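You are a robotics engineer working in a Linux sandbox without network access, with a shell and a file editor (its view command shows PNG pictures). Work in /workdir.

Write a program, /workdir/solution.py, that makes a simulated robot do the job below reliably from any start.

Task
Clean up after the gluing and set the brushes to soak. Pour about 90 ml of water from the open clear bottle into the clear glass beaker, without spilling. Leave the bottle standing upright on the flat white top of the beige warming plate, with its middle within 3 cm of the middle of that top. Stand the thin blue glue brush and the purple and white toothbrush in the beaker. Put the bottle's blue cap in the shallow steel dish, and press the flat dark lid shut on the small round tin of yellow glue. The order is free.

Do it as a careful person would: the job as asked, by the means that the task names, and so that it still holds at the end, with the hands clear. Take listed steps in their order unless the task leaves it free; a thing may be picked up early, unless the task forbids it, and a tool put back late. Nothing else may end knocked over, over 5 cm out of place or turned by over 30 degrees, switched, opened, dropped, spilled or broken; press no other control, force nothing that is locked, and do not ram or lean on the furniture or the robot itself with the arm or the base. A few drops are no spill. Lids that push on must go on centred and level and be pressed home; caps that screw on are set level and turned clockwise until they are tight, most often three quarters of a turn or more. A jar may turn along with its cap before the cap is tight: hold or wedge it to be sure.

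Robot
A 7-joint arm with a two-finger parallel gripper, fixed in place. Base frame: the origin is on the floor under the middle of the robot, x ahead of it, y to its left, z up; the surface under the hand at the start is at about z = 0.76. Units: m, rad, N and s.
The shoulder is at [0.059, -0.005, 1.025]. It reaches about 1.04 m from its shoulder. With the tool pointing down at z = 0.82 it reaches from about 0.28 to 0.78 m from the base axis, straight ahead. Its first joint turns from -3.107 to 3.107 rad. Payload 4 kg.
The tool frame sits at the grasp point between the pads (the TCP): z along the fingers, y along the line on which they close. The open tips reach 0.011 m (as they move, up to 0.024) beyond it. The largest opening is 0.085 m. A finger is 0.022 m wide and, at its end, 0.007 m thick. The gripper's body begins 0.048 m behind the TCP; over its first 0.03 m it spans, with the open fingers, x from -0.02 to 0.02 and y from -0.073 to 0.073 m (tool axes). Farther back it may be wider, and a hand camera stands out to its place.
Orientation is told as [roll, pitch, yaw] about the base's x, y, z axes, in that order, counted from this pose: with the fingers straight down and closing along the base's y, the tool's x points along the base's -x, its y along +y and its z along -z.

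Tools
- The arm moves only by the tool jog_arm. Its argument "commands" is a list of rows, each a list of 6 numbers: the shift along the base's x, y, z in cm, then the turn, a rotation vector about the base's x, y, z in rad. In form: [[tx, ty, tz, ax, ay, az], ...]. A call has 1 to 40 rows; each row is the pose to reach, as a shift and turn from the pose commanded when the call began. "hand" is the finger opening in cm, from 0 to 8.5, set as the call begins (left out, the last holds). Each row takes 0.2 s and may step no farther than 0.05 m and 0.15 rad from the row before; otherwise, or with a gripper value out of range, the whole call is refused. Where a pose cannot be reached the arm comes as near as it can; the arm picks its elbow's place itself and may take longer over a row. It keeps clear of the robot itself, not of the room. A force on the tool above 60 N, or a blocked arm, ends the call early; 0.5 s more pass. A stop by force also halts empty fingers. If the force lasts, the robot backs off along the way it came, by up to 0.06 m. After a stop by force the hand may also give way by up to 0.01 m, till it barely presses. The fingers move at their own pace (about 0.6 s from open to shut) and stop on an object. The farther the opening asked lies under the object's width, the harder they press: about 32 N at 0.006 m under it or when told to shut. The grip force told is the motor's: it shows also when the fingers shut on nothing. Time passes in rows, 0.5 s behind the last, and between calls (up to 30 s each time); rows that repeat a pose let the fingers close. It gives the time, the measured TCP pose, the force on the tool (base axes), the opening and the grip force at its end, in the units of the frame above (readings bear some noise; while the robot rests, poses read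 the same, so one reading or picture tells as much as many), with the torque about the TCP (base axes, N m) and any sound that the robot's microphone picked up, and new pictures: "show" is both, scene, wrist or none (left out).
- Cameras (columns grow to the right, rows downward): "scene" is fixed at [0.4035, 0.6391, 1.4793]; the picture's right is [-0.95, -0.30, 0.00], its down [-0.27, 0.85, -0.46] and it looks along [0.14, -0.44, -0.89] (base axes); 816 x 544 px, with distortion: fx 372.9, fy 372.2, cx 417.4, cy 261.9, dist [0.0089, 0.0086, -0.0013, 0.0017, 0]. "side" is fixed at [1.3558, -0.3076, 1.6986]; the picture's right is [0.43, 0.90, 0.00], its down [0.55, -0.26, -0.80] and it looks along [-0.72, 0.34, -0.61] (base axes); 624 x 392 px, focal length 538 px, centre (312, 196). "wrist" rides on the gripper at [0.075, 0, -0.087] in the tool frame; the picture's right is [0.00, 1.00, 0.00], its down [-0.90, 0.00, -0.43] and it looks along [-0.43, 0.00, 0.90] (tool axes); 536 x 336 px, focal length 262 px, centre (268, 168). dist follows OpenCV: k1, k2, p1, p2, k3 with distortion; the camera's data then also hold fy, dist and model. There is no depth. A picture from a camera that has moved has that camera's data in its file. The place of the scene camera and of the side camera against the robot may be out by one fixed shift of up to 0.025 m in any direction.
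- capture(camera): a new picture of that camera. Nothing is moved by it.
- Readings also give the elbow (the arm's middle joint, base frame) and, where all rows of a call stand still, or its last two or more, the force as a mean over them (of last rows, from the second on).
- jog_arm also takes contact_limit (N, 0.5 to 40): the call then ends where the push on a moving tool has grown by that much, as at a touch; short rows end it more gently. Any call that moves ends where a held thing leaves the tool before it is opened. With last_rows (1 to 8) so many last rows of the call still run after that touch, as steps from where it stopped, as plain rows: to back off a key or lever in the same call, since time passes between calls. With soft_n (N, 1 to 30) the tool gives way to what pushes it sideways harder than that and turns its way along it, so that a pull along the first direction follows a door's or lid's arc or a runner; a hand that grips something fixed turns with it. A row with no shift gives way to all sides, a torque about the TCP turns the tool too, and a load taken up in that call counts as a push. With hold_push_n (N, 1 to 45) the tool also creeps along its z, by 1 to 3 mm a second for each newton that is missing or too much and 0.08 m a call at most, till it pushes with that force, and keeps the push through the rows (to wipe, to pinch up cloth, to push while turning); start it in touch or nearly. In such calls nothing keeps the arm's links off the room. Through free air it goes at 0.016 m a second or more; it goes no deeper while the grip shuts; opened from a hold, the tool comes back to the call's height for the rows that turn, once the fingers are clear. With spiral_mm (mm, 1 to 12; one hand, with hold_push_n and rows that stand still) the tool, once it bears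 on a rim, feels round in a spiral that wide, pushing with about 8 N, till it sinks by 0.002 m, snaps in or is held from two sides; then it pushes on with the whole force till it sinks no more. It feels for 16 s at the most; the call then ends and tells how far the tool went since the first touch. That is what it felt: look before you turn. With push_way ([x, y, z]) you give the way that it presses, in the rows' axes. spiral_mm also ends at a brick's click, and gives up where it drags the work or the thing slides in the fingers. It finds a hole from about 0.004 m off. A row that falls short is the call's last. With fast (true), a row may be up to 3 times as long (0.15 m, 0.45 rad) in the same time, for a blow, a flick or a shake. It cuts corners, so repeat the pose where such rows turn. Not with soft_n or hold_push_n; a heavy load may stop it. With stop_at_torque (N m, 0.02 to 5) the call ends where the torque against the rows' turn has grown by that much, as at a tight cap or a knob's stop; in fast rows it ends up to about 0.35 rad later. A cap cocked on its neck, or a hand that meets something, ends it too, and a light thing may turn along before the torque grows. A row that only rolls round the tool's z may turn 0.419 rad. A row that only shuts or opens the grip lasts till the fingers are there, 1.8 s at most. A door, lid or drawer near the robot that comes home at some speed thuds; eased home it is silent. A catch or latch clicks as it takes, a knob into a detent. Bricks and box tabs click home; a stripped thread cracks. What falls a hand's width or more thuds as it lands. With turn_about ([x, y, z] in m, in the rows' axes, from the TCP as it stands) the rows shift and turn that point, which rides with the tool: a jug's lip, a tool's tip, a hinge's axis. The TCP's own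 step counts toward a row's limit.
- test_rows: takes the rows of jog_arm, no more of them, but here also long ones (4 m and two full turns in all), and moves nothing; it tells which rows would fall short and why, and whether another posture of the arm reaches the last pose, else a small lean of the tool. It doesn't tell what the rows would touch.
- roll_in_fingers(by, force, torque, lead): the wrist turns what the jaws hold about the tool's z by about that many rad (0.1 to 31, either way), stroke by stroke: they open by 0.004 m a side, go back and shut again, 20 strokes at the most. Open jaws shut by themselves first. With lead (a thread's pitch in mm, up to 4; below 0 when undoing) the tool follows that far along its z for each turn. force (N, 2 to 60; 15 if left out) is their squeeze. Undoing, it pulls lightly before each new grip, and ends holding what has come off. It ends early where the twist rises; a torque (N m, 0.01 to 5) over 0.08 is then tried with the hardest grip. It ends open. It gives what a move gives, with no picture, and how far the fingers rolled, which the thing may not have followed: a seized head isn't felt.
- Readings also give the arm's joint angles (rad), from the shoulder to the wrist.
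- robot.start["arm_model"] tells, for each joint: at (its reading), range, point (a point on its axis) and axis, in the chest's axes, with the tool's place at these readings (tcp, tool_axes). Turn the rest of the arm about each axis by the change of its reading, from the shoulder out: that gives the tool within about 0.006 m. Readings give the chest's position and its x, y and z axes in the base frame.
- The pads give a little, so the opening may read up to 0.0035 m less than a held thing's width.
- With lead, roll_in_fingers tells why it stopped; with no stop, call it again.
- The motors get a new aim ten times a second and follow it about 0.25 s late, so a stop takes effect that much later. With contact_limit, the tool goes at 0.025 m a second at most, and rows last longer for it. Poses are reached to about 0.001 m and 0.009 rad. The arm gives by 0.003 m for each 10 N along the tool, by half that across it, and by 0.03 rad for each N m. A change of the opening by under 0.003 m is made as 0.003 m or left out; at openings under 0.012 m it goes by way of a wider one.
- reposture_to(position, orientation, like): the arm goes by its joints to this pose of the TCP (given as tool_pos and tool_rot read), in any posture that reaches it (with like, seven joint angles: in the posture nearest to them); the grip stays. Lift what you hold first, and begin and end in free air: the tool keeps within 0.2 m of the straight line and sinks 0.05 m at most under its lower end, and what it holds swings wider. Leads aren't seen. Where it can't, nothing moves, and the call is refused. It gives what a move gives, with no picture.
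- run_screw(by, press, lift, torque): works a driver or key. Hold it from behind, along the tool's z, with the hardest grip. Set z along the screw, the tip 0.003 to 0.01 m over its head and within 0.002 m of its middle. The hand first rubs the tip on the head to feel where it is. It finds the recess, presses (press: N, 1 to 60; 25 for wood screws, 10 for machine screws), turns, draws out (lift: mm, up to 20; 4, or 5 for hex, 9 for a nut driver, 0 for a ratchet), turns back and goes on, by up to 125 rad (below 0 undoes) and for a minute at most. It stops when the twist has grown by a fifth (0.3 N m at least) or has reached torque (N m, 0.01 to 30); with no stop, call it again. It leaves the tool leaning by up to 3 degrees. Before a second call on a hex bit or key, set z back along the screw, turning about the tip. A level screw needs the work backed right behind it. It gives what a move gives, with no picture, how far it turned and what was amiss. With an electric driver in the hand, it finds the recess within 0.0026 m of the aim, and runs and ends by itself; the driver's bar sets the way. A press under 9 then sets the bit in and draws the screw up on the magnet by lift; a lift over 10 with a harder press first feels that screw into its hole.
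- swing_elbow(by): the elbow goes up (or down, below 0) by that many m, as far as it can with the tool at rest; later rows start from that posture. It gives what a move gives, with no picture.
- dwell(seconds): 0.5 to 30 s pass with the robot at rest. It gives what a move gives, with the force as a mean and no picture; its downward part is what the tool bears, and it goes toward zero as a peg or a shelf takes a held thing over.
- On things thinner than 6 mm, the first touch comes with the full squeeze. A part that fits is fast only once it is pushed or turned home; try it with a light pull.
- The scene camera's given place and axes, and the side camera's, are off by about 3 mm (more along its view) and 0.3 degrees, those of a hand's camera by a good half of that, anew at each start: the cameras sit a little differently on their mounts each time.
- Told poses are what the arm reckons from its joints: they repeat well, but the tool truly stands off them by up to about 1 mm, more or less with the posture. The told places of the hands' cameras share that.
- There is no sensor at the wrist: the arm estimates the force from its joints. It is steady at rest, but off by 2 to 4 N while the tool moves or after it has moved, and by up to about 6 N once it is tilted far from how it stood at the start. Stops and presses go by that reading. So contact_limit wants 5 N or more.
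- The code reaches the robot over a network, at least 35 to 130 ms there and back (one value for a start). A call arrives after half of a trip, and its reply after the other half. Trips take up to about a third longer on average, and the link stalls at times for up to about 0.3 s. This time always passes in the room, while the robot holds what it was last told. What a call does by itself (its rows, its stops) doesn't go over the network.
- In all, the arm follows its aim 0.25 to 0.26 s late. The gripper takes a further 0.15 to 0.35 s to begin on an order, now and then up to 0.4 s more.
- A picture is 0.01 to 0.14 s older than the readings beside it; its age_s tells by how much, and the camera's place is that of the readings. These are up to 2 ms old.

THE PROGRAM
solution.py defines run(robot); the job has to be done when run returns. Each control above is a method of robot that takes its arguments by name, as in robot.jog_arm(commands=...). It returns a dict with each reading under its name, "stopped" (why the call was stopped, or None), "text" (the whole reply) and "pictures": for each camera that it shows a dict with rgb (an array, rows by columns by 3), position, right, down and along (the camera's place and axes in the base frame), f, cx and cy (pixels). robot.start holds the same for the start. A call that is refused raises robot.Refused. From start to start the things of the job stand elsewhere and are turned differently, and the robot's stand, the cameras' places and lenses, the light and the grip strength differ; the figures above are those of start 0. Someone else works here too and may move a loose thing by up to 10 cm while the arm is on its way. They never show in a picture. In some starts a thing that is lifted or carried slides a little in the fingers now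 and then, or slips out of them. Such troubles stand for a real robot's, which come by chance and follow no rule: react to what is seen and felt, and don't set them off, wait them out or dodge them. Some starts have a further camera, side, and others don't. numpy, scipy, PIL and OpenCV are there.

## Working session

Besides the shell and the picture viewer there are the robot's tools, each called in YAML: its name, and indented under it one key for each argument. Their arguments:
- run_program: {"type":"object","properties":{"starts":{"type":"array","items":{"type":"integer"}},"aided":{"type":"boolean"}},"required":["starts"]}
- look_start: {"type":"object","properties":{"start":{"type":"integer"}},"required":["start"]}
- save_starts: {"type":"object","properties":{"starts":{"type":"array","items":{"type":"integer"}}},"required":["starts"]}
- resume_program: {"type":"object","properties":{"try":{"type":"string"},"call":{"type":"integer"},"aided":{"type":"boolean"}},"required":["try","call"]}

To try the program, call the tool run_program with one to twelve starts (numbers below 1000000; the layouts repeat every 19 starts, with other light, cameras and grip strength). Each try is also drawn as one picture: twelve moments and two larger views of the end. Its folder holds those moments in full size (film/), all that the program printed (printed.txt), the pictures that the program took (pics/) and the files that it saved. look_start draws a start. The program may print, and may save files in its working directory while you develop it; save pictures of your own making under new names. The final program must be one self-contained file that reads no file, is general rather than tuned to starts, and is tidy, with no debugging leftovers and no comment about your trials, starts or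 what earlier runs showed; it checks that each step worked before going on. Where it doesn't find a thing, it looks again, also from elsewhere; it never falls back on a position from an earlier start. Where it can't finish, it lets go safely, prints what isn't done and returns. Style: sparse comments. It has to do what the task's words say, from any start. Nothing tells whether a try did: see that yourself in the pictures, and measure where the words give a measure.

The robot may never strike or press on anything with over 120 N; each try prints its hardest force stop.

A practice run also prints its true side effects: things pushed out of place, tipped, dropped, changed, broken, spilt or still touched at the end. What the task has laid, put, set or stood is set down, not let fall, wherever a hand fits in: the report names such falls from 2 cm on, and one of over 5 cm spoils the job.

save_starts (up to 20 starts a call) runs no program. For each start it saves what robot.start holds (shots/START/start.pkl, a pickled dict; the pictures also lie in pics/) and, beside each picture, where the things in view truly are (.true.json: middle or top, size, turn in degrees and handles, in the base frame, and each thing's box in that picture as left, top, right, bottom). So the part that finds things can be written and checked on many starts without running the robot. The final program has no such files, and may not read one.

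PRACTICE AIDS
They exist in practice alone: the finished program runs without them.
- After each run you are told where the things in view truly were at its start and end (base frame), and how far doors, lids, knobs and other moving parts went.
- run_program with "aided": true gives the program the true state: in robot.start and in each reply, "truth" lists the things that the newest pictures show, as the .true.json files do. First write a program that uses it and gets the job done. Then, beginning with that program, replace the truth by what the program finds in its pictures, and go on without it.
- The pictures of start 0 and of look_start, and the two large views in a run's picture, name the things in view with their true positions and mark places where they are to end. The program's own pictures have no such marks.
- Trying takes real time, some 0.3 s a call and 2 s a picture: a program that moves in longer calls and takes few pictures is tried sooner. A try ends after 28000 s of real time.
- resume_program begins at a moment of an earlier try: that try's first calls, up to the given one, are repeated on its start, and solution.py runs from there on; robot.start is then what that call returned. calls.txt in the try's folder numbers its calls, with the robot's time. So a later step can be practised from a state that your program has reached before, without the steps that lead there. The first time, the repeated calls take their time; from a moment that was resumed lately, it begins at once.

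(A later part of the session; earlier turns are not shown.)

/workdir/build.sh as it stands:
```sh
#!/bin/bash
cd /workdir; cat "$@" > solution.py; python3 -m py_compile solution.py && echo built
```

```bash
cd /workdir && f=$(grep -l "load z 0.9125" runs/0*/log.txt); echo $f; grep -B6 -A12 "load z 0.9125" $f | cut -c1-190
```

```text
runs/020_start61007/log.txt
  -> False
pour the water pour 46.1
  plan 90.7 1327 q [-0.8  0.6 -1.2  1.5  0.1  1.4  1.5] [np.float64(0.431), np.float64(0.044)] 15.9
  detect 20 bottle 1 True [0.4381 0.1828] moved 1 err [ 0.1 -1.2]
  detect 21 bottle 1 True [0.4383 0.1828] moved 0 err [ 0.3 -1.2]
  got bottle 99.8 0.0689 27.1
  jog 103.7 to [0.4421 0.1686 1.07  ] at [0.442, 0.1687, 0.9811] load z 0.9125 F [0.8, 2.0, -2.6] 0.0 22.0 stopped in row 5: the held thing left the tool; the commande 
pour the water: the arm was stopped on its way
  -> False
pour the water enough_poured 108.0
  -> False
pour the water pour 108.0
  detect 27 bottle 6 True [0.4405 0.1702] moved 2 err [-0.5 -0.8]
  plan 146.8 1327 q [-0.8  0.6 -1.2  1.5  0.1  1.4  1.5] [np.float64(0.433), np.float64(0.043)] 14.5
  detect 28 bottle 1 True [0.4414 0.1693] moved 1 err [ 0.4 -1.7]
  detect 29 bottle 1 True [0.4416 0.1695] moved 0 err [ 0.6 -1.5]
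  got bottle 155.7 0.068 26.6
  plan 164.6 117 q [-0.   0.7 -1.3  1.4  0.2  1.6  1.6] [np.float64(0.434), np.float64(0.043)] 1.1
  detect 31 beaker 1 True [0.3173 0.4997] moved 2 err [-0.7 -0.3]
```

```bash
cd /workdir && ./build.sh src/[a-z]_*.py && python3 unused.py; cp solution.py bak/solution_027.py; cp -r src bak/src_027
```

```text
built
unused local yellow {'r'}
unused local pale {'g'}
unused def run
1792 lines; longest 132
```

run_program:
  starts: [71010,61002,72000,72001,72002,72003,72004,72005,72006,72007,72008,72009]

```text
start 71010: the program ran to its end; ended at 501 s after 276 calls; force stops 0; side effects: none; picture: runs/027_start71010/film.png
truly, at the start (base frame, m): rinse bottle middle [0.303, -0.398, 0.828], turned -129.0 degrees; lab beaker middle [0.271, -0.188, 0.807], turned -107.0 degrees; warming plate top [0.547, -0.53, 0.834], turned -90.0 degrees; glue brush middle [0.589, -0.134, 0.766], turned -17.0 degrees; toothbrush middle [0.34, 0.04, 0.765], turned 0.0 degrees; cap middle [0.48, 0.02, 0.773], turned -90.0 degrees; screw dish middle [0.435, -0.1, 0.774], turned -90.0 degrees; tin of ultraviolet glue middle [0.771, 0.025, 0.77], turned -119.0 degrees; cell charger plug middle [0.268, -0.3, 0.865], turned 90.0 degrees; cell charger cord middle [0.353, -0.318, 0.775]; glue tin lid middle [0.5, -0.21, 0.764], turned -90.0 degrees; tool pot middle [0.605, -0.212, 0.809], turned -90.0 degrees; alcohol dish middle [0.61, -0.02, 0.844], slid to -0.0 (shut 0.0, open 0.007); cell charger middle [0.547, -0.33, 0.774], turned 90.0 degrees; cell charger key middle [0.598, -0.297, 0.786], slid to -0.0 (shut 0.0, open 0.002); warming plate plug middle [0.268, -0.5, 0.865], turned 90.0 degrees
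truly, at the end (base frame, m): rinse bottle middle [0.55, -0.53, 0.902], turned 1.0 degrees; lab beaker middle [0.271, -0.188, 0.807], turned -107.0 degrees; warming plate top [0.547, -0.53, 0.834], turned -90.0 degrees; glue brush middle [0.263, -0.19, 0.825], turned 36.0 degrees; toothbrush middle [0.258, -0.211, 0.847], turned 37.0 degrees; cap middle [0.436, -0.099, 0.783], turned -180.0 degrees; screw dish middle [0.435, -0.1, 0.774], turned -90.0 degrees; tin of ultraviolet glue middle [0.774, 0.021, 0.77], turned -119.0 degrees; cell charger plug middle [0.268, -0.3, 0.865], turned 90.0 degrees; cell charger cord middle [0.353, -0.318, 0.775]; black wiping cloth middle [0.395, 0.152, 0.772], its own corners [[0.333, 0.18, 0.764], [0.344, 0.129, 0.782], [0.438, 0.119, 0.791], [0.46, 0.143, 0.76]], 36% lying open; warming plate plug middle [0.268, -0.5, 0.865], turned 90.0 degrees; alcohol dish middle [0.61, -0.02, 0.844], slid to -0.0 (shut 0.0, open 0.007)
truly, parts that move: alcohol dish slides from 0 (shut) to 7 (open) mm: -0 at the start, -0 to -0 on the way, -0 at the end; cell charger key slides from 0 (shut) to 2 (open) mm: -0 at the start, -0 to -0 on the way, -0 at the end; flex cable end turns from -100 (shut) to 100 (open) degrees: -0 at the start, -0 to -0 on the way, -0 at the end; warming plate key slides from 0 (shut) to 2 (open) mm: -0 at the start, -0 to -0 on the way, -0 at the end; warming plate dial turns from -90 (shut) to 90 (open) degrees: -90 at the start, -90 to -90 on the way, -90 at the end; screen cleaner spray trigger turns from 0 (shut) to 20 (open) degrees: -0 at the start, -0 to -0 on the way, -0 at the end; ultraviolet box lid turns from 0 (shut) to 100 (open) degrees: -0 at the start, -0 to -0 on the way, -0 at the end
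The job is done.

start 61002: the program ran to its end; ended at 509 s after 266 calls; force stops 0; side effects: none; picture: runs/027_start61002/film.png
truly, at the start (base frame, m): rinse bottle middle [0.225, 0.214, 0.828], turned -115.0 degrees; lab beaker middle [0.254, 0.345, 0.807], turned 69.0 degrees; warming plate top [0.497, -0.13, 0.834], turned -90.0 degrees; glue brush middle [0.546, 0.294, 0.766], turned -13.0 degrees; toothbrush middle [0.29, 0.44, 0.765], turned 0.0 degrees; cap middle [0.43, 0.42, 0.773], turned -90.0 degrees; screw dish middle [0.385, 0.3, 0.774], turned -90.0 degrees; tin of ultraviolet glue middle [0.659, 0.194, 0.77], turned 85.0 degrees; cell charger plug middle [0.218, 0.1, 0.865], turned 90.0 degrees; warming plate plug middle [0.218, -0.1, 0.865], turned 90.0 degrees; cell charger cord middle [0.303, 0.082, 0.775]; cell charger middle [0.497, 0.07, 0.774], turned 90.0 degrees; cell charger key middle [0.548, 0.103, 0.786], slid to -0.0 (shut 0.0, open 0.002); warming plate middle [0.497, -0.13, 0.797], turned 90.0 degrees; glue tin lid middle [0.45, 0.19, 0.764], turned -90.0 degrees; warming plate cord middle [0.308, -0.119, 0.774]
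truly, at the end (base frame, m): rinse bottle middle [0.499, -0.131, 0.902], turned 0.0 degrees; lab beaker middle [0.254, 0.345, 0.807], turned 69.0 degrees; warming plate top [0.497, -0.13, 0.834], turned -90.0 degrees; glue brush middle [0.249, 0.352, 0.824], turned -15.0 degrees; toothbrush middle [0.276, 0.334, 0.847], turned 166.0 degrees; cap middle [0.384, 0.3, 0.782], turned 151.0 degrees; screw dish middle [0.385, 0.3, 0.774], turned -90.0 degrees; tin of ultraviolet glue middle [0.657, 0.199, 0.77], turned 85.0 degrees; cell charger plug middle [0.218, 0.1, 0.865], turned 90.0 degrees; black wiping cloth middle [0.345, 0.552, 0.772], its own corners [[0.283, 0.58, 0.764], [0.294, 0.529, 0.782], [0.388, 0.519, 0.791], [0.41, 0.543, 0.76]], 36% lying open; cell charger cord middle [0.303, 0.082, 0.775]; alcohol dish middle [0.56, 0.38, 0.844], slid to -0.0 (shut 0.0, open 0.007)
truly, parts that move: cell charger key slides from 0 (shut) to 2 (open) mm: -0 at the start, -0 to -0 on the way, -0 at the end; alcohol dish slides from 0 (shut) to 7 (open) mm: -0 at the start, -0 to -0 on the way, -0 at the end; warming plate key slides from 0 (shut) to 2 (open) mm: -0 at the start, -0 to -0 on the way, -0 at the end; warming plate dial turns from -90 (shut) to 90 (open) degrees: -90 at the start, -90 to -90 on the way, -90 at the end; ultraviolet box lid turns from 0 (shut) to 100 (open) degrees: -0 at the start, -0 to -0 on the way, -0 at the end; screen cleaner spray trigger turns from 0 (shut) to 20 (open) degrees: -0 at the start, -0 to -0 on the way, -0 at the end; ultraviolet lamp box key slides from 0 (shut) to 2 (open) mm: -0 at the start, -0 to -0 on the way, -0 at the end
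The job is done.

start 72000: the program ran to its end; ended at 957 s after 621 calls; force stops 0; side effects: none; picture: runs/027_start72000/film.png
truly, at the start (base frame, m): rinse bottle middle [0.326, 0.062, 0.828], turned -62.0 degrees; lab beaker middle [0.33, 0.221, 0.807], turned -178.0 degrees; warming plate top [0.597, -0.28, 0.834], turned -90.0 degrees; glue brush middle [0.765, 0.251, 0.766], turned -132.0 degrees; toothbrush middle [0.39, 0.29, 0.765], turned 0.0 degrees; cap middle [0.53, 0.27, 0.773], turned -90.0 degrees; screw dish middle [0.443, 0.049, 0.774], turned 9.0 degrees; tin of ultraviolet glue middle [0.766, -0.011, 0.77], turned 38.0 degrees; alcohol dish middle [0.66, 0.23, 0.844], slid to -0.0 (shut 0.0, open 0.007); cell charger plug middle [0.318, -0.05, 0.865], turned 90.0 degrees; glue tin lid middle [0.55, 0.04, 0.764], turned -90.0 degrees; alcohol dispenser middle [0.66, 0.23, 0.797], turned -90.0 degrees; tool pot middle [0.655, 0.038, 0.809], turned -90.0 degrees; black wiping cloth middle [0.445, 0.402, 0.772], its own corners [[0.383, 0.43, 0.764], [0.394, 0.379, 0.782], [0.488, 0.369, 0.791], [0.51, 0.393, 0.76]], 36% lying open; cell charger cord middle [0.403, -0.069, 0.775]; white glue crumb middle [0.535, 0.414, 0.761], turned -90.0 degrees
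truly, at the end (base frame, m): rinse bottle middle [0.596, -0.281, 0.902], turned -14.0 degrees; lab beaker middle [0.33, 0.221, 0.807], turned -178.0 degrees; warming plate top [0.597, -0.28, 0.834], turned -90.0 degrees; glue brush middle [0.323, 0.226, 0.824], turned -62.0 degrees; toothbrush middle [0.325, 0.248, 0.855], turned -53.0 degrees; cap middle [0.442, 0.049, 0.782], turned 166.0 degrees; screw dish middle [0.443, 0.049, 0.774], turned 9.0 degrees; tin of ultraviolet glue middle [0.769, -0.007, 0.77], turned 38.0 degrees; cell charger plug middle [0.318, -0.05, 0.865], turned 90.0 degrees; black wiping cloth middle [0.445, 0.402, 0.772], its own corners [[0.383, 0.43, 0.764], [0.394, 0.379, 0.782], [0.488, 0.369, 0.791], [0.51, 0.393, 0.76]], 36% lying open; cell charger cord middle [0.403, -0.069, 0.775]
truly, parts that move: alcohol dish slides from 0 (shut) to 7 (open) mm: -0 at the start, -0 to -0 on the way, -0 at the end; cell charger key slides from 0 (shut) to 2 (open) mm: -0 at the start, -0 to -0 on the way, -0 at the end; ultraviolet box lid turns from 0 (shut) to 100 (open) degrees: -0 at the start, -0 to -0 on the way, -0 at the end; warming plate dial turns from -90 (shut) to 90 (open) degrees: -90 at the start, -90 to -90 on the way, -90 at the end; warming plate key slides from 0 (shut) to 2 (open) mm: -0 at the start, -0 to -0 on the way, -0 at the end; screen cleaner spray trigger turns from 0 (shut) to 20 (open) degrees: -0 at the start, -0 to -0 on the way, -0 at the end; ultraviolet lamp box key slides from 0 (shut) to 2 (open) mm: -0 at the start, -0 to -0 on the way, -0 at the end
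stand the toothbrush in the beaker: the toothbrush doesn't go into the beaker
stand the toothbrush in the beaker: the toothbrush is nowhere to be seen
stand the toothbrush in the beaker: the toothbrush is nowhere to be seen
stand the toothbrush in the beaker: the toothbrush is nowhere to be seen
stand the toothbrush in the beaker: the toothbrush is nowhere to be seen
Not done: stand the toothbrush in the beaker

start 72001: the program ran to its end; ended at 487 s after 262 calls; force stops 0; side effects: none; picture: runs/027_start72001/film.png
truly, at the start (base frame, m): rinse bottle middle [0.306, 0.19, 0.828], turned 71.0 degrees; lab beaker middle [0.269, 0.357, 0.807], turned -60.0 degrees; warming plate top [0.547, -0.13, 0.834], turned -90.0 degrees; glue brush middle [0.584, 0.278, 0.766], turned 0.0 degrees; toothbrush middle [0.34, 0.44, 0.765], turned 0.0 degrees; cap middle [0.48, 0.42, 0.773], turned -90.0 degrees; screw dish middle [0.394, 0.312, 0.774], turned -105.0 degrees; tin of ultraviolet glue middle [0.76, 0.137, 0.77], turned -55.0 degrees; cell charger plug middle [0.268, 0.1, 0.865], turned 90.0 degrees
truly, at the end (base frame, m): rinse bottle middle [0.548, -0.128, 0.902], turned -76.0 degrees; lab beaker middle [0.269, 0.357, 0.807], turned -60.0 degrees; warming plate top [0.547, -0.13, 0.834], turned -90.0 degrees; glue brush middle [0.261, 0.365, 0.827], turned -17.0 degrees; toothbrush middle [0.247, 0.353, 0.847], turned -10.0 degrees; cap middle [0.395, 0.313, 0.783], turned -166.0 degrees; screw dish middle [0.394, 0.312, 0.774], turned -105.0 degrees; tin of ultraviolet glue middle [0.759, 0.133, 0.77], turned -54.0 degrees; cell charger plug middle [0.268, 0.1, 0.865], turned 90.0 degrees; cell charger cord middle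 [0.353, 0.082, 0.775]; black wiping cloth middle [0.395, 0.552, 0.772], its own corners [[0.333, 0.58, 0.764], [0.344, 0.529, 0.782], [0.438, 0.519, 0.791], [0.46, 0.543, 0.76]], 36% lying open
truly, parts that move: alcohol dish slides from 0 (shut) to 7 (open) mm: -0 at the start, -0 to -0 on the way, -0 at the end; cell charger key slides from 0 (shut) to 2 (open) mm: -0 at the start, -0 to -0 on the way, -0 at the end; warming plate dial turns from -90 (shut) to 90 (open) degrees: -90 at the start, -90 to -90 on the way, -90 at the end; ultraviolet box lid turns from 0 (shut) to 100 (open) degrees: -0 at the start, -0 to -0 on the way, -0 at the end; screen cleaner spray trigger turns from 0 (shut) to 20 (open) degrees: -0 at the start, -0 to -0 on the way, -0 at the end; warming plate key slides from 0 (shut) to 2 (open) mm: -0 at the start, -0 to -0 on the way, -0 at the end; ultraviolet lamp box key slides from 0 (shut) to 2 (open) mm: -0 at the start, -0 to -0 on the way, -0 at the end
The job is done.

start 72002: the program ran to its end; ended at 564 s after 280 calls; force stops 0; side effects: none; picture: runs/027_start72002/film.png
truly, at the start (base frame, m): rinse bottle middle [0.345, 0.227, 0.828], turned -66.0 degrees; lab beaker middle [0.235, 0.367, 0.807], turned 164.0 degrees; warming plate top [0.497, -0.08, 0.834], turned -90.0 degrees; glue brush middle [0.631, 0.4, 0.766], turned -103.0 degrees; toothbrush middle [0.287, 0.499, 0.765], turned -177.0 degrees; cap middle [0.43, 0.47, 0.773], turned -90.0 degrees; screw dish middle [0.365, 0.381, 0.774], turned -94.0 degrees; tin of ultraviolet glue middle [0.725, 0.298, 0.77], turned 72.0 degrees; warming plate middle [0.497, -0.08, 0.797], turned 90.0 degrees; warming plate plug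 middle [0.218, -0.05, 0.865], turned 90.0 degrees; warming plate dial middle [0.57, -0.058, 0.791], turned to -90.0 degrees (shut -90.0, open 90.0); cell charger middle [0.497, 0.12, 0.774], turned 90.0 degrees; warming plate cord middle [0.308, -0.069, 0.774]; cell charger key middle [0.548, 0.153, 0.786], slid to -0.0 (shut 0.0, open 0.002); cell charger plug middle [0.218, 0.15, 0.865], turned 90.0 degrees; cell charger cord middle [0.303, 0.132, 0.775]
truly, at the end (base frame, m): rinse bottle middle [0.5, -0.078, 0.902], turned -150.0 degrees; lab beaker middle [0.235, 0.367, 0.807], turned 164.0 degrees; warming plate top [0.497, -0.08, 0.834], turned -90.0 degrees; glue brush middle [0.228, 0.38, 0.827], turned -28.0 degrees; toothbrush middle [0.208, 0.367, 0.847], turned -16.0 degrees; cap middle [0.366, 0.381, 0.782], turned 60.0 degrees; screw dish middle [0.365, 0.381, 0.774], turned -94.0 degrees; tin of ultraviolet glue middle [0.731, 0.297, 0.77], turned 72.0 degrees; cell charger plug middle [0.218, 0.15, 0.865], turned 90.0 degrees; cell charger cord middle [0.303, 0.132, 0.775]; warming plate plug middle [0.218, -0.05, 0.865], turned 90.0 degrees; black wiping cloth middle [0.345, 0.602, 0.772], its own corners [[0.283, 0.63, 0.764], [0.294, 0.579, 0.782], [0.388, 0.569, 0.791], [0.41, 0.593, 0.76]], 36% lying open
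truly, parts that move: warming plate dial turns from -90 (shut) to 90 (open) degrees: -90 at the start, -90 to -90 on the way, -90 at the end; cell charger key slides from 0 (shut) to 2 (open) mm: -0 at the start, -0 to -0 on the way, -0 at the end; alcohol dish slides from 0 (shut) to 7 (open) mm: -0 at the start, -0 to -0 on the way, -0 at the end; ultraviolet box lid turns from 0 (shut) to 100 (open) degrees: -0 at the start, -0 to -0 on the way, -0 at the end; screen cleaner spray trigger turns from 0 (shut) to 20 (open) degrees: -0 at the start, -0 to -0 on the way, -0 at the end; warming plate key slides from 0 (shut) to 2 (open) mm: -0 at the start, -0 to -0 on the way, -0 at the end; ultraviolet lamp box key slides from 0 (shut) to 2 (open) mm: -0 at the start, -0 to -0 on the way, -0 at the end
The job is done.

start 72003: the program ran to its end; ended at 655 s after 336 calls; force stops 0; side effects: none; picture: runs/027_start72003/film.png
truly, at the start (base frame, m): rinse bottle middle [0.225, 0.214, 0.828], turned -115.0 degrees; lab beaker middle [0.254, 0.345, 0.807], turned 69.0 degrees; warming plate top [0.497, -0.13, 0.834], turned -90.0 degrees; glue brush middle [0.546, 0.294, 0.766], turned -13.0 degrees; toothbrush middle [0.29, 0.44, 0.765], turned 0.0 degrees; cap middle [0.43, 0.42, 0.773], turned -90.0 degrees; screw dish middle [0.385, 0.3, 0.774], turned -90.0 degrees; tin of ultraviolet glue middle [0.659, 0.194, 0.77], turned 85.0 degrees; cell charger plug middle [0.218, 0.1, 0.865], turned 90.0 degrees; alcohol dish middle [0.56, 0.38, 0.844], slid to -0.0 (shut 0.0, open 0.007); glue tin lid middle [0.45, 0.19, 0.764], turned -90.0 degrees; tool pot middle [0.555, 0.188, 0.809], turned -90.0 degrees; cell charger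 cord middle [0.303, 0.082, 0.775]
truly, at the end (base frame, m): rinse bottle middle [0.497, -0.131, 0.902], turned 0.0 degrees; lab beaker middle [0.254, 0.345, 0.807], turned 69.0 degrees; warming plate top [0.497, -0.13, 0.834], turned -90.0 degrees; glue brush middle [0.249, 0.352, 0.824], turned -15.0 degrees; toothbrush middle [0.276, 0.334, 0.847], turned 167.0 degrees; cap middle [0.386, 0.299, 0.782], turned -135.0 degrees; screw dish middle [0.385, 0.3, 0.774], turned -90.0 degrees; tin of ultraviolet glue middle [0.657, 0.198, 0.77], turned 86.0 degrees; cell charger plug middle [0.218, 0.1, 0.865], turned 90.0 degrees; black wiping cloth middle [0.345, 0.552, 0.772], its own corners [[0.283, 0.58, 0.764], [0.294, 0.529, 0.782], [0.388, 0.519, 0.791], [0.41, 0.543, 0.76]], 36% lying open; cell charger cord middle [0.303, 0.082, 0.775]; alcohol dish middle [0.56, 0.38, 0.844], slid to -0.0 (shut 0.0, open 0.007)
truly, parts that move: alcohol dish slides from 0 (shut) to 7 (open) mm: -0 at the start, -0 to -0 on the way, -0 at the end; cell charger key slides from 0 (shut) to 2 (open) mm: -0 at the start, -0 to -0 on the way, -0 at the end; warming plate dial turns from -90 (shut) to 90 (open) degrees: -90 at the start, -90 to -90 on the way, -90 at the end; ultraviolet box lid turns from 0 (shut) to 100 (open) degrees: -0 at the start, -0 to -0 on the way, -0 at the end; screen cleaner spray trigger turns from 0 (shut) to 20 (open) degrees: -0 at the start, -0 to -0 on the way, -0 at the end; warming plate key slides from 0 (shut) to 2 (open) mm: -0 at the start, -0 to -0 on the way, -0 at the end; ultraviolet lamp box key slides from 0 (shut) to 2 (open) mm: -0 at the start, -0 to -0 on the way, -0 at the end
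pour the water: the bottle has slid in the fingers
put the cap in the dish: the cap isn't in the fingers
The job is done.

start 72004: the program ran to its end; ended at 587 s after 314 calls; force stops 0; side effects: none; picture: runs/027_start72004/film.png
truly, at the start (base frame, m): rinse bottle middle [0.294, 0.208, 0.828], turned 48.0 degrees; lab beaker middle [0.293, 0.346, 0.807], turned -147.0 degrees; warming plate top [0.547, -0.13, 0.834], turned -90.0 degrees; glue brush middle [0.679, 0.373, 0.766], turned -89.0 degrees; toothbrush middle [0.351, 0.471, 0.765], turned -9.0 degrees; cap middle [0.48, 0.42, 0.773], turned -90.0 degrees; screw dish middle [0.439, 0.318, 0.774], turned -82.0 degrees; tin of ultraviolet glue middle [0.801, 0.138, 0.77], turned 84.0 degrees; cell charger plug middle [0.268, 0.1, 0.865], turned 90.0 degrees; cell charger cord middle [0.353, 0.082, 0.775]; cell charger middle [0.547, 0.07, 0.774], turned 90.0 degrees; glue tin lid middle [0.5, 0.19, 0.764], turned -90.0 degrees; tool pot middle [0.605, 0.188, 0.809], turned -90.0 degrees; cell charger key middle [0.598, 0.103, 0.786], slid to -0.0 (shut 0.0, open 0.002); warming plate plug middle [0.268, -0.1, 0.865], turned 90.0 degrees; warming plate middle [0.547, -0.13, 0.797], turned 90.0 degrees
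truly, at the end (base frame, m): rinse bottle middle [0.546, -0.129, 0.902], turned -112.0 degrees; lab beaker middle [0.293, 0.346, 0.807], turned -147.0 degrees; warming plate top [0.547, -0.13, 0.834], turned -90.0 degrees; glue brush middle [0.297, 0.341, 0.824], turned 164.0 degrees; toothbrush middle [0.271, 0.359, 0.847], turned -14.0 degrees; cap middle [0.439, 0.318, 0.785], turned 149.0 degrees; screw dish middle [0.439, 0.318, 0.774], turned -82.0 degrees; tin of ultraviolet glue middle [0.8, 0.133, 0.77], turned 82.0 degrees; cell charger plug middle [0.268, 0.1, 0.865], turned 90.0 degrees; black wiping cloth middle [0.395, 0.552, 0.772], its own corners [[0.333, 0.58, 0.764], [0.344, 0.529, 0.782], [0.438, 0.519, 0.791], [0.46, 0.543, 0.76]], 36% lying open; cell charger cord middle [0.353, 0.082, 0.775]
truly, parts that move: cell charger key slides from 0 (shut) to 2 (open) mm: -0 at the start, -0 to -0 on the way, -0 at the end; alcohol dish slides from 0 (shut) to 7 (open) mm: -0 at the start, -0 to -0 on the way, -0 at the end; warming plate dial turns from -90 (shut) to 90 (open) degrees: -90 at the start, -90 to -90 on the way, -90 at the end; ultraviolet box lid turns from 0 (shut) to 100 (open) degrees: -0 at the start, -0 to -0 on the way, -0 at the end; screen cleaner spray trigger turns from 0 (shut) to 20 (open) degrees: -0 at the start, -0 to -0 on the way, -0 at the end; warming plate key slides from 0 (shut) to 2 (open) mm: -0 at the start, -0 to -0 on the way, -0 at the end; ultraviolet lamp box key slides from 0 (shut) to 2 (open) mm: -0 at the start, -0 to -0 on the way, -0 at the end
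put the cap in the dish: the arm was stopped on its way
The job is done.

start 72005: the program ran to its end; ended at 544 s after 279 calls; force stops 0; side effects: none; picture: runs/027_start72005/film.png
truly, at the start (base frame, m): rinse bottle middle [0.345, -0.004, 0.828], turned -102.0 degrees; lab beaker middle [0.273, 0.325, 0.807], turned 81.0 degrees; warming plate top [0.547, -0.33, 0.834], turned -90.0 degrees; glue brush middle [0.53, 0.121, 0.766], turned -84.0 degrees; toothbrush middle [0.34, 0.24, 0.765], turned 0.0 degrees; cap middle [0.48, 0.22, 0.773], turned -90.0 degrees; screw dish middle [0.348, 0.146, 0.774], turned 92.0 degrees; tin of ultraviolet glue middle [0.796, 0.219, 0.77], turned 61.0 degrees; alcohol dish middle [0.61, 0.18, 0.844], slid to -0.0 (shut 0.0, open 0.007); black wiping cloth middle [0.395, 0.352, 0.772], its own corners [[0.333, 0.38, 0.764], [0.344, 0.329, 0.782], [0.438, 0.319, 0.791], [0.46, 0.343, 0.76]], 36% lying open; alcohol dispenser middle [0.61, 0.18, 0.797], turned -90.0 degrees
truly, at the end (base frame, m): rinse bottle middle [0.547, -0.331, 0.902], turned -102.0 degrees; lab beaker middle [0.273, 0.325, 0.807], turned 81.0 degrees; warming plate top [0.547, -0.33, 0.834], turned -90.0 degrees; glue brush middle [0.266, 0.325, 0.825], turned -5.0 degrees; toothbrush middle [0.255, 0.342, 0.849], turned -10.0 degrees; cap middle [0.347, 0.145, 0.782], turned -75.0 degrees; screw dish middle [0.348, 0.146, 0.774], turned 92.0 degrees; tin of ultraviolet glue middle [0.8, 0.215, 0.77], turned 61.0 degrees; black wiping cloth middle [0.395, 0.352, 0.772], its own corners [[0.333, 0.38, 0.764], [0.344, 0.329, 0.782], [0.438, 0.319, 0.791], [0.46, 0.343, 0.76]], 36% lying open; teal screwdriver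 middle [0.399, 0.555, 0.768], turned 13.0 degrees
truly, parts that move: alcohol dish slides from 0 (shut) to 7 (open) mm: -0 at the start, -0 to -0 on the way, -0 at the end; cell charger key slides from 0 (shut) to 2 (open) mm: -0 at the start, -0 to -0 on the way, -0 at the end; warming plate dial turns from -90 (shut) to 90 (open) degrees: -90 at the start, -90 to -90 on the way, -90 at the end; ultraviolet box lid turns from 0 (shut) to 100 (open) degrees: -0 at the start, -0 to -0 on the way, -0 at the end; flex cable end turns from -100 (shut) to 100 (open) degrees: -0 at the start, -0 to -0 on the way, -0 at the end; screen cleaner spray trigger turns from 0 (shut) to 20 (open) degrees: -0 at the start, -0 to -0 on the way, -0 at the end; warming plate key slides from 0 (shut) to 2 (open) mm: -0 at the start, -0 to -0 on the way, -0 at the end; ultraviolet lamp box key slides from 0 (shut) to 2 (open) mm: -0 at the start, -0 to -0 on the way, -0 at the end
The job is done.

start 72006: the program ran to its end; ended at 527 s after 284 calls; force stops 0; side effects: none; picture: runs/027_start72006/film.png
truly, at the start (base frame, m): rinse bottle middle [0.333, 0.265, 0.828], turned 54.0 degrees; lab beaker middle [0.249, 0.466, 0.807], turned 63.0 degrees; warming plate top [0.497, -0.03, 0.834], turned -90.0 degrees; glue brush middle [0.498, 0.446, 0.766], turned -98.0 degrees; toothbrush middle [0.29, 0.54, 0.765], turned 0.0 degrees; cap middle [0.43, 0.52, 0.773], turned -90.0 degrees; screw dish middle [0.397, 0.411, 0.774], turned -4.0 degrees; tin of ultraviolet glue middle [0.747, 0.441, 0.77], turned -9.0 degrees; warming plate plug middle [0.218, 0.0, 0.865], turned 90.0 degrees; cell charger plug middle [0.218, 0.2, 0.865], turned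 90.0 degrees; warming plate middle [0.497, -0.03, 0.797], turned 90.0 degrees; warming plate cord middle [0.308, -0.019, 0.774]; cell charger cord middle [0.303, 0.182, 0.775]; cell charger middle [0.497, 0.17, 0.774], turned 90.0 degrees; cell charger key middle [0.548, 0.203, 0.786], slid to -0.0 (shut 0.0, open 0.002); glue tin lid middle [0.45, 0.29, 0.764], turned -90.0 degrees
truly, at the end (base frame, m): rinse bottle middle [0.499, -0.028, 0.902], turned -6.0 degrees; lab beaker middle [0.249, 0.466, 0.807], turned 63.0 degrees; warming plate top [0.497, -0.03, 0.834], turned -90.0 degrees; glue brush middle [0.257, 0.467, 0.824], turned 159.0 degrees; toothbrush middle [0.267, 0.449, 0.848], turned 159.0 degrees; cap middle [0.397, 0.411, 0.782], turned -60.0 degrees; screw dish middle [0.397, 0.411, 0.774], turned -4.0 degrees; tin of ultraviolet glue middle [0.751, 0.438, 0.77], turned -7.0 degrees; cell charger plug middle [0.218, 0.2, 0.865], turned 90.0 degrees; cell charger cord middle [0.303, 0.182, 0.775]; black wiping cloth middle [0.345, 0.652, 0.772], its own corners [[0.283, 0.68, 0.764], [0.294, 0.629, 0.782], [0.388, 0.619, 0.791], [0.41, 0.643, 0.76]], 36% lying open; alcohol dish middle [0.56, 0.48, 0.844], slid to -0.0 (shut 0.0, open 0.007)
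truly, parts that move: cell charger key slides from 0 (shut) to 2 (open) mm: -0 at the start, -0 to -0 on the way, -0 at the end; alcohol dish slides from 0 (shut) to 7 (open) mm: -0 at the start, -0 to -0 on the way, -0 at the end; warming plate dial turns from -90 (shut) to 90 (open) degrees: -90 at the start, -90 to -90 on the way, -90 at the end; ultraviolet box lid turns from 0 (shut) to 100 (open) degrees: -0 at the start, -0 to -0 on the way, -0 at the end; screen cleaner spray trigger turns from 0 (shut) to 20 (open) degrees: -0 at the start, -0 to -0 on the way, -0 at the end; warming plate key slides from 0 (shut) to 2 (open) mm: -0 at the start, -0 to -0 on the way, -0 at the end; ultraviolet lamp box key slides from 0 (shut) to 2 (open) mm: -0 at the start, -0 to -0 on the way, -0 at the end
The job is done.

start 72007: the program ran to its end; ended at 537 s after 292 calls; force stops 0; side effects: none; picture: runs/027_start72007/film.png
truly, at the start (base frame, m): rinse bottle middle [0.267, 0.22, 0.828], turned -4.0 degrees; lab beaker middle [0.223, 0.408, 0.807], turned -60.0 degrees; warming plate top [0.497, -0.08, 0.834], turned -90.0 degrees; glue brush middle [0.716, 0.301, 0.766], turned 149.0 degrees; toothbrush middle [0.29, 0.49, 0.765], turned 0.0 degrees; cap middle [0.43, 0.47, 0.773], turned -90.0 degrees; screw dish middle [0.417, 0.373, 0.774], turned -97.0 degrees; tin of ultraviolet glue middle [0.769, 0.401, 0.77], turned -52.0 degrees; cell charger plug middle [0.218, 0.15, 0.865], turned 90.0 degrees; tool pot middle [0.555, 0.238, 0.809], turned -90.0 degrees; glue tin lid middle [0.45, 0.24, 0.764], turned -90.0 degrees; cell charger middle [0.497, 0.12, 0.774], turned 90.0 degrees; cell charger key middle [0.548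, 0.153, 0.786], slid to -0.0 (shut 0.0, open 0.002); cell charger cord middle [0.303, 0.132, 0.775]; warming plate plug middle [0.218, -0.05, 0.865], turned 90.0 degrees; alcohol dish middle [0.56, 0.43, 0.844], slid to -0.0 (shut 0.0, open 0.007)
truly, at the end (base frame, m): rinse bottle middle [0.498, -0.079, 0.902], turned -139.0 degrees; lab beaker middle [0.223, 0.408, 0.807], turned -60.0 degrees; warming plate top [0.497, -0.08, 0.834], turned -90.0 degrees; glue brush middle [0.217, 0.407, 0.824], turned 1.0 degrees; toothbrush middle [0.203, 0.394, 0.848], turned 2.0 degrees; cap middle [0.418, 0.372, 0.782], turned -60.0 degrees; screw dish middle [0.417, 0.373, 0.774], turned -97.0 degrees; tin of ultraviolet glue middle [0.774, 0.401, 0.77], turned -51.0 degrees; cell charger plug middle [0.218, 0.15, 0.865], turned 90.0 degrees; black wiping cloth middle [0.345, 0.603, 0.772], its own corners [[0.283, 0.63, 0.764], [0.294, 0.579, 0.782], [0.388, 0.569, 0.791], [0.41, 0.593, 0.76]], 36% lying open; cell charger cord middle [0.303, 0.132, 0.775]
truly, parts that move: cell charger key slides from 0 (shut) to 2 (open) mm: -0 at the start, -0 to -0 on the way, -0 at the end; alcohol dish slides from 0 (shut) to 7 (open) mm: -0 at the start, -0 to -0 on the way, -0 at the end; warming plate dial turns from -90 (shut) to 90 (open) degrees: -90 at the start, -90 to -90 on the way, -90 at the end; ultraviolet box lid turns from 0 (shut) to 100 (open) degrees: -0 at the start, -0 to -0 on the way, -0 at the end; screen cleaner spray trigger turns from 0 (shut) to 20 (open) degrees: -0 at the start, -0 to -0 on the way, -0 at the end; warming plate key slides from 0 (shut) to 2 (open) mm: -0 at the start, -0 to -0 on the way, -0 at the end; ultraviolet lamp box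 key slides from 0 (shut) to 2 (open) mm: -0 at the start, -0 to -0 on the way, -0 at the end
The job is done.

start 72008: the program ran to its end; ended at 581 s after 302 calls; force stops 0; side effects: none; picture: runs/027_start72008/film.png
truly, at the start (base frame, m): rinse bottle middle [0.438, 0.184, 0.828], turned 114.0 degrees; lab beaker middle [0.318, 0.5, 0.807], turned -176.0 degrees; warming plate top [0.597, -0.13, 0.834], turned -90.0 degrees; glue brush middle [0.58, 0.321, 0.766], turned -84.0 degrees; toothbrush middle [0.39, 0.44, 0.765], turned 0.0 degrees; cap middle [0.53, 0.42, 0.773], turned -90.0 degrees; screw dish middle [0.486, 0.314, 0.774], turned 96.0 degrees; tin of ultraviolet glue middle [0.756, 0.129, 0.77], turned 133.0 degrees; warming plate plug middle [0.318, -0.1, 0.865], turned 90.0 degrees; cell charger plug middle [0.318, 0.1, 0.865], turned 90.0 degrees; warming plate cord middle [0.408, -0.119, 0.774]; warming plate middle [0.597, -0.13, 0.797], turned 90.0 degrees; ultraviolet lamp box plug middle [0.318, -0.37, 0.865], turned 90.0 degrees; cell charger cord middle [0.403, 0.081, 0.775]; warming plate dial middle [0.67, -0.108, 0.791], turned to -90.0 degrees (shut -90.0, open 90.0); cell charger middle [0.597, 0.07, 0.774], turned 90.0 degrees
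truly, at the end (base frame, m): rinse bottle middle [0.598, -0.128, 0.902], turned 45.0 degrees; lab beaker middle [0.318, 0.5, 0.807], turned -176.0 degrees; warming plate top [0.597, -0.13, 0.834], turned -90.0 degrees; glue brush middle [0.325, 0.504, 0.824], turned 174.0 degrees; toothbrush middle [0.292, 0.502, 0.846], turned -16.0 degrees; cap middle [0.486, 0.314, 0.782], turned -120.0 degrees; screw dish middle [0.486, 0.314, 0.774], turned 96.0 degrees; tin of ultraviolet glue middle [0.757, 0.134, 0.77], turned 134.0 degrees; black wiping cloth middle [0.445, 0.552, 0.772], its own corners [[0.383, 0.58, 0.764], [0.394, 0.529, 0.782], [0.488, 0.519, 0.791], [0.51, 0.543, 0.76]], 36% lying open; cell charger plug middle [0.318, 0.1, 0.865], turned 90.0 degrees
truly, parts that move: warming plate dial turns from -90 (shut) to 90 (open) degrees: -90 at the start, -90 to -90 on the way, -90 at the end; cell charger key slides from 0 (shut) to 2 (open) mm: -0 at the start, -0 to -0 on the way, -0 at the end; ultraviolet box lid turns from 0 (shut) to 100 (open) degrees: -0 at the start, -0 to -0 on the way, -0 at the end; alcohol dish slides from 0 (shut) to 7 (open) mm: -0 at the start, -0 to -0 on the way, -0 at the end; screen cleaner spray trigger turns from 0 (shut) to 20 (open) degrees: -0 at the start, -0 to -0 on the way, -0 at the end; warming plate key slides from 0 (shut) to 2 (open) mm: -0 at the start, -0 to -0 on the way, -0 at the end; ultraviolet lamp box key slides from 0 (shut) to 2 (open) mm: -0 at the start, -0 to -0 on the way, -0 at the end
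The job is done.

start 72009: the program ran to its end; ended at 555 s after 293 calls; force stops 0; side effects: none; picture: runs/027_start72009/film.png
truly, at the start (base frame, m): rinse bottle middle [0.295, -0.006, 0.828], turned 54.0 degrees; lab beaker middle [0.291, 0.249, 0.807], turned 52.0 degrees; warming plate top [0.547, -0.13, 0.834], turned -90.0 degrees; glue brush middle [0.735, 0.204, 0.766], turned -135.0 degrees; toothbrush middle [0.34, 0.44, 0.765], turned 0.0 degrees; cap middle [0.48, 0.42, 0.773], turned -90.0 degrees; screw dish middle [0.435, 0.3, 0.774], turned -90.0 degrees; tin of ultraviolet glue middle [0.699, 0.434, 0.77], turned -140.0 degrees; cell charger plug middle [0.268, 0.1, 0.865], turned 90.0 degrees; cell charger cord middle [0.353, 0.082, 0.775]
truly, at the end (base frame, m): rinse bottle middle [0.546, -0.129, 0.902], turned -103.0 degrees; lab beaker middle [0.291, 0.249, 0.807], turned 52.0 degrees; warming plate top [0.547, -0.13, 0.834], turned -90.0 degrees; glue brush middle [0.284, 0.252, 0.824], turned -45.0 degrees; toothbrush middle [0.315, 0.242, 0.846], turned 146.0 degrees; cap middle [0.435, 0.3, 0.782], turned -120.0 degrees; screw dish middle [0.435, 0.3, 0.774], turned -90.0 degrees; tin of ultraviolet glue middle [0.7, 0.431, 0.77], turned -141.0 degrees; cell charger plug middle [0.268, 0.1, 0.865], turned 90.0 degrees; cell charger cord middle [0.353, 0.082, 0.775]; black wiping cloth middle [0.395, 0.552, 0.772], its own corners [[0.333, 0.58, 0.764], [0.344, 0.529, 0.782], [0.438, 0.519, 0.791], [0.46, 0.543, 0.76]], 36% lying open; warming plate plug middle [0.268, -0.1, 0.865], turned 90.0 degrees; alcohol dish middle [0.61, 0.38, 0.844], slid to -0.0 (shut 0.0, open 0.007)
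truly, parts that move: alcohol dish slides from 0 (shut) to 7 (open) mm: -0 at the start, -0 to -0 on the way, -0 at the end; cell charger key slides from 0 (shut) to 2 (open) mm: -0 at the start, -0 to -0 on the way, -0 at the end; warming plate dial turns from -90 (shut) to 90 (open) degrees: -90 at the start, -90 to -90 on the way, -90 at the end; ultraviolet box lid turns from 0 (shut) to 100 (open) degrees: -0 at the start, -0 to -0 on the way, -0 at the end; warming plate key slides from 0 (shut) to 2 (open) mm: -0 at the start, -0 to -0 on the way, -0 at the end; screen cleaner spray trigger turns from 0 (shut) to 20 (open) degrees: -0 at the start, -0 to -0 on the way, -0 at the end; ultraviolet lamp box key slides from 0 (shut) to 2 (open) mm: -0 at the start, -0 to -0 on the way, -0 at the end
The job is done.
```

```bash
cd /workdir; sed -n '205,300p' runs/027_start72000/calls.txt | awk '{printf "%s:%s:%s ",$1,$2,substr($4,1,3)}'; ls runs/027_start72000/film
```

```text
205:376.3:jog 206:378.4:jog 207:380.0:jog 208:382.1:jog 209:385.1:jog 210:395.7:rep 211:397.7:jog 212:397.7:cap 213:400.4:jog 214:401.6:jog 215:404.6:jog 216:406.9:jog 217:408.1:jog 218:409.2:jog 219:411.2:jog 220:415.4:rep 221:416.5:jog 222:416.6:cap 223:420.9:jog 224:422.1:jog 225:427.8:jog 226:430.0:jog 227:431.4:jog 228:432.9:jog 229:437.1:jog 230:438.3:jog 231:446.6:rep 232:446.7:cap 233:448.2:jog 234:448.3:cap 235:450.9:jog 236:453.7:rep 237:455.7:jog 238:455.7:cap 239:458.4:jog 240:459.6:jog 241:462.6:jog 242:464.9:jog 243:466.1:jog 244:467.2:jog 245:469.2:jog 246:476.1:rep 247:478.8:jog 248:480.0:jog 249:482.7:jog 250:484.8:jog 251:486.4:jog 252:488.6:jog 253:490.9:jog 254:493.0:rep 255:494.9:jog 256:495.0:cap 257:497.7:jog 258:498.9:jog 259:501.9:jog 260:504.2:jog 261:505.4:jog 262:506.5:jog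 263:508.5:jog 264:516.2:rep 265:517.4:jog 266:517.4:cap 267:522.3:jog 268:523.6:jog 269:525.5:jog 270:526.9:jog 271:531.6:jog 272:532.7:jog 273:540.1:rep 274:542.9:jog 275:544.0:jog 276:546.3:jog 277:548.5:jog 278:550.0:jog 279:552.2:jog 280:555.1:jog 281:556.7:rep 282:558.9:jog 283:558.9:cap 284:561.7:jog 285:562.9:jog 286:565.8:jog 287:568.0:jog 288:569.1:jog 289:570.3:jog 290:572.2:jog 291:579.9:rep 292:581.0:jog 293:581.1:cap 294:585.8:jog 295:587.1:jog 296:592.9:jog 297:595.1:jog 298:596.4:jog 299:598.0:jog 300:602.5:jog 00_0s.png
01_37s.png
02_88s.png
03_128s.png
04_164s.png
05_233s.png
06_302s.png
07_421s.png
08_532s.png
09_736s.png
10_860s.png
11_957s.png
```

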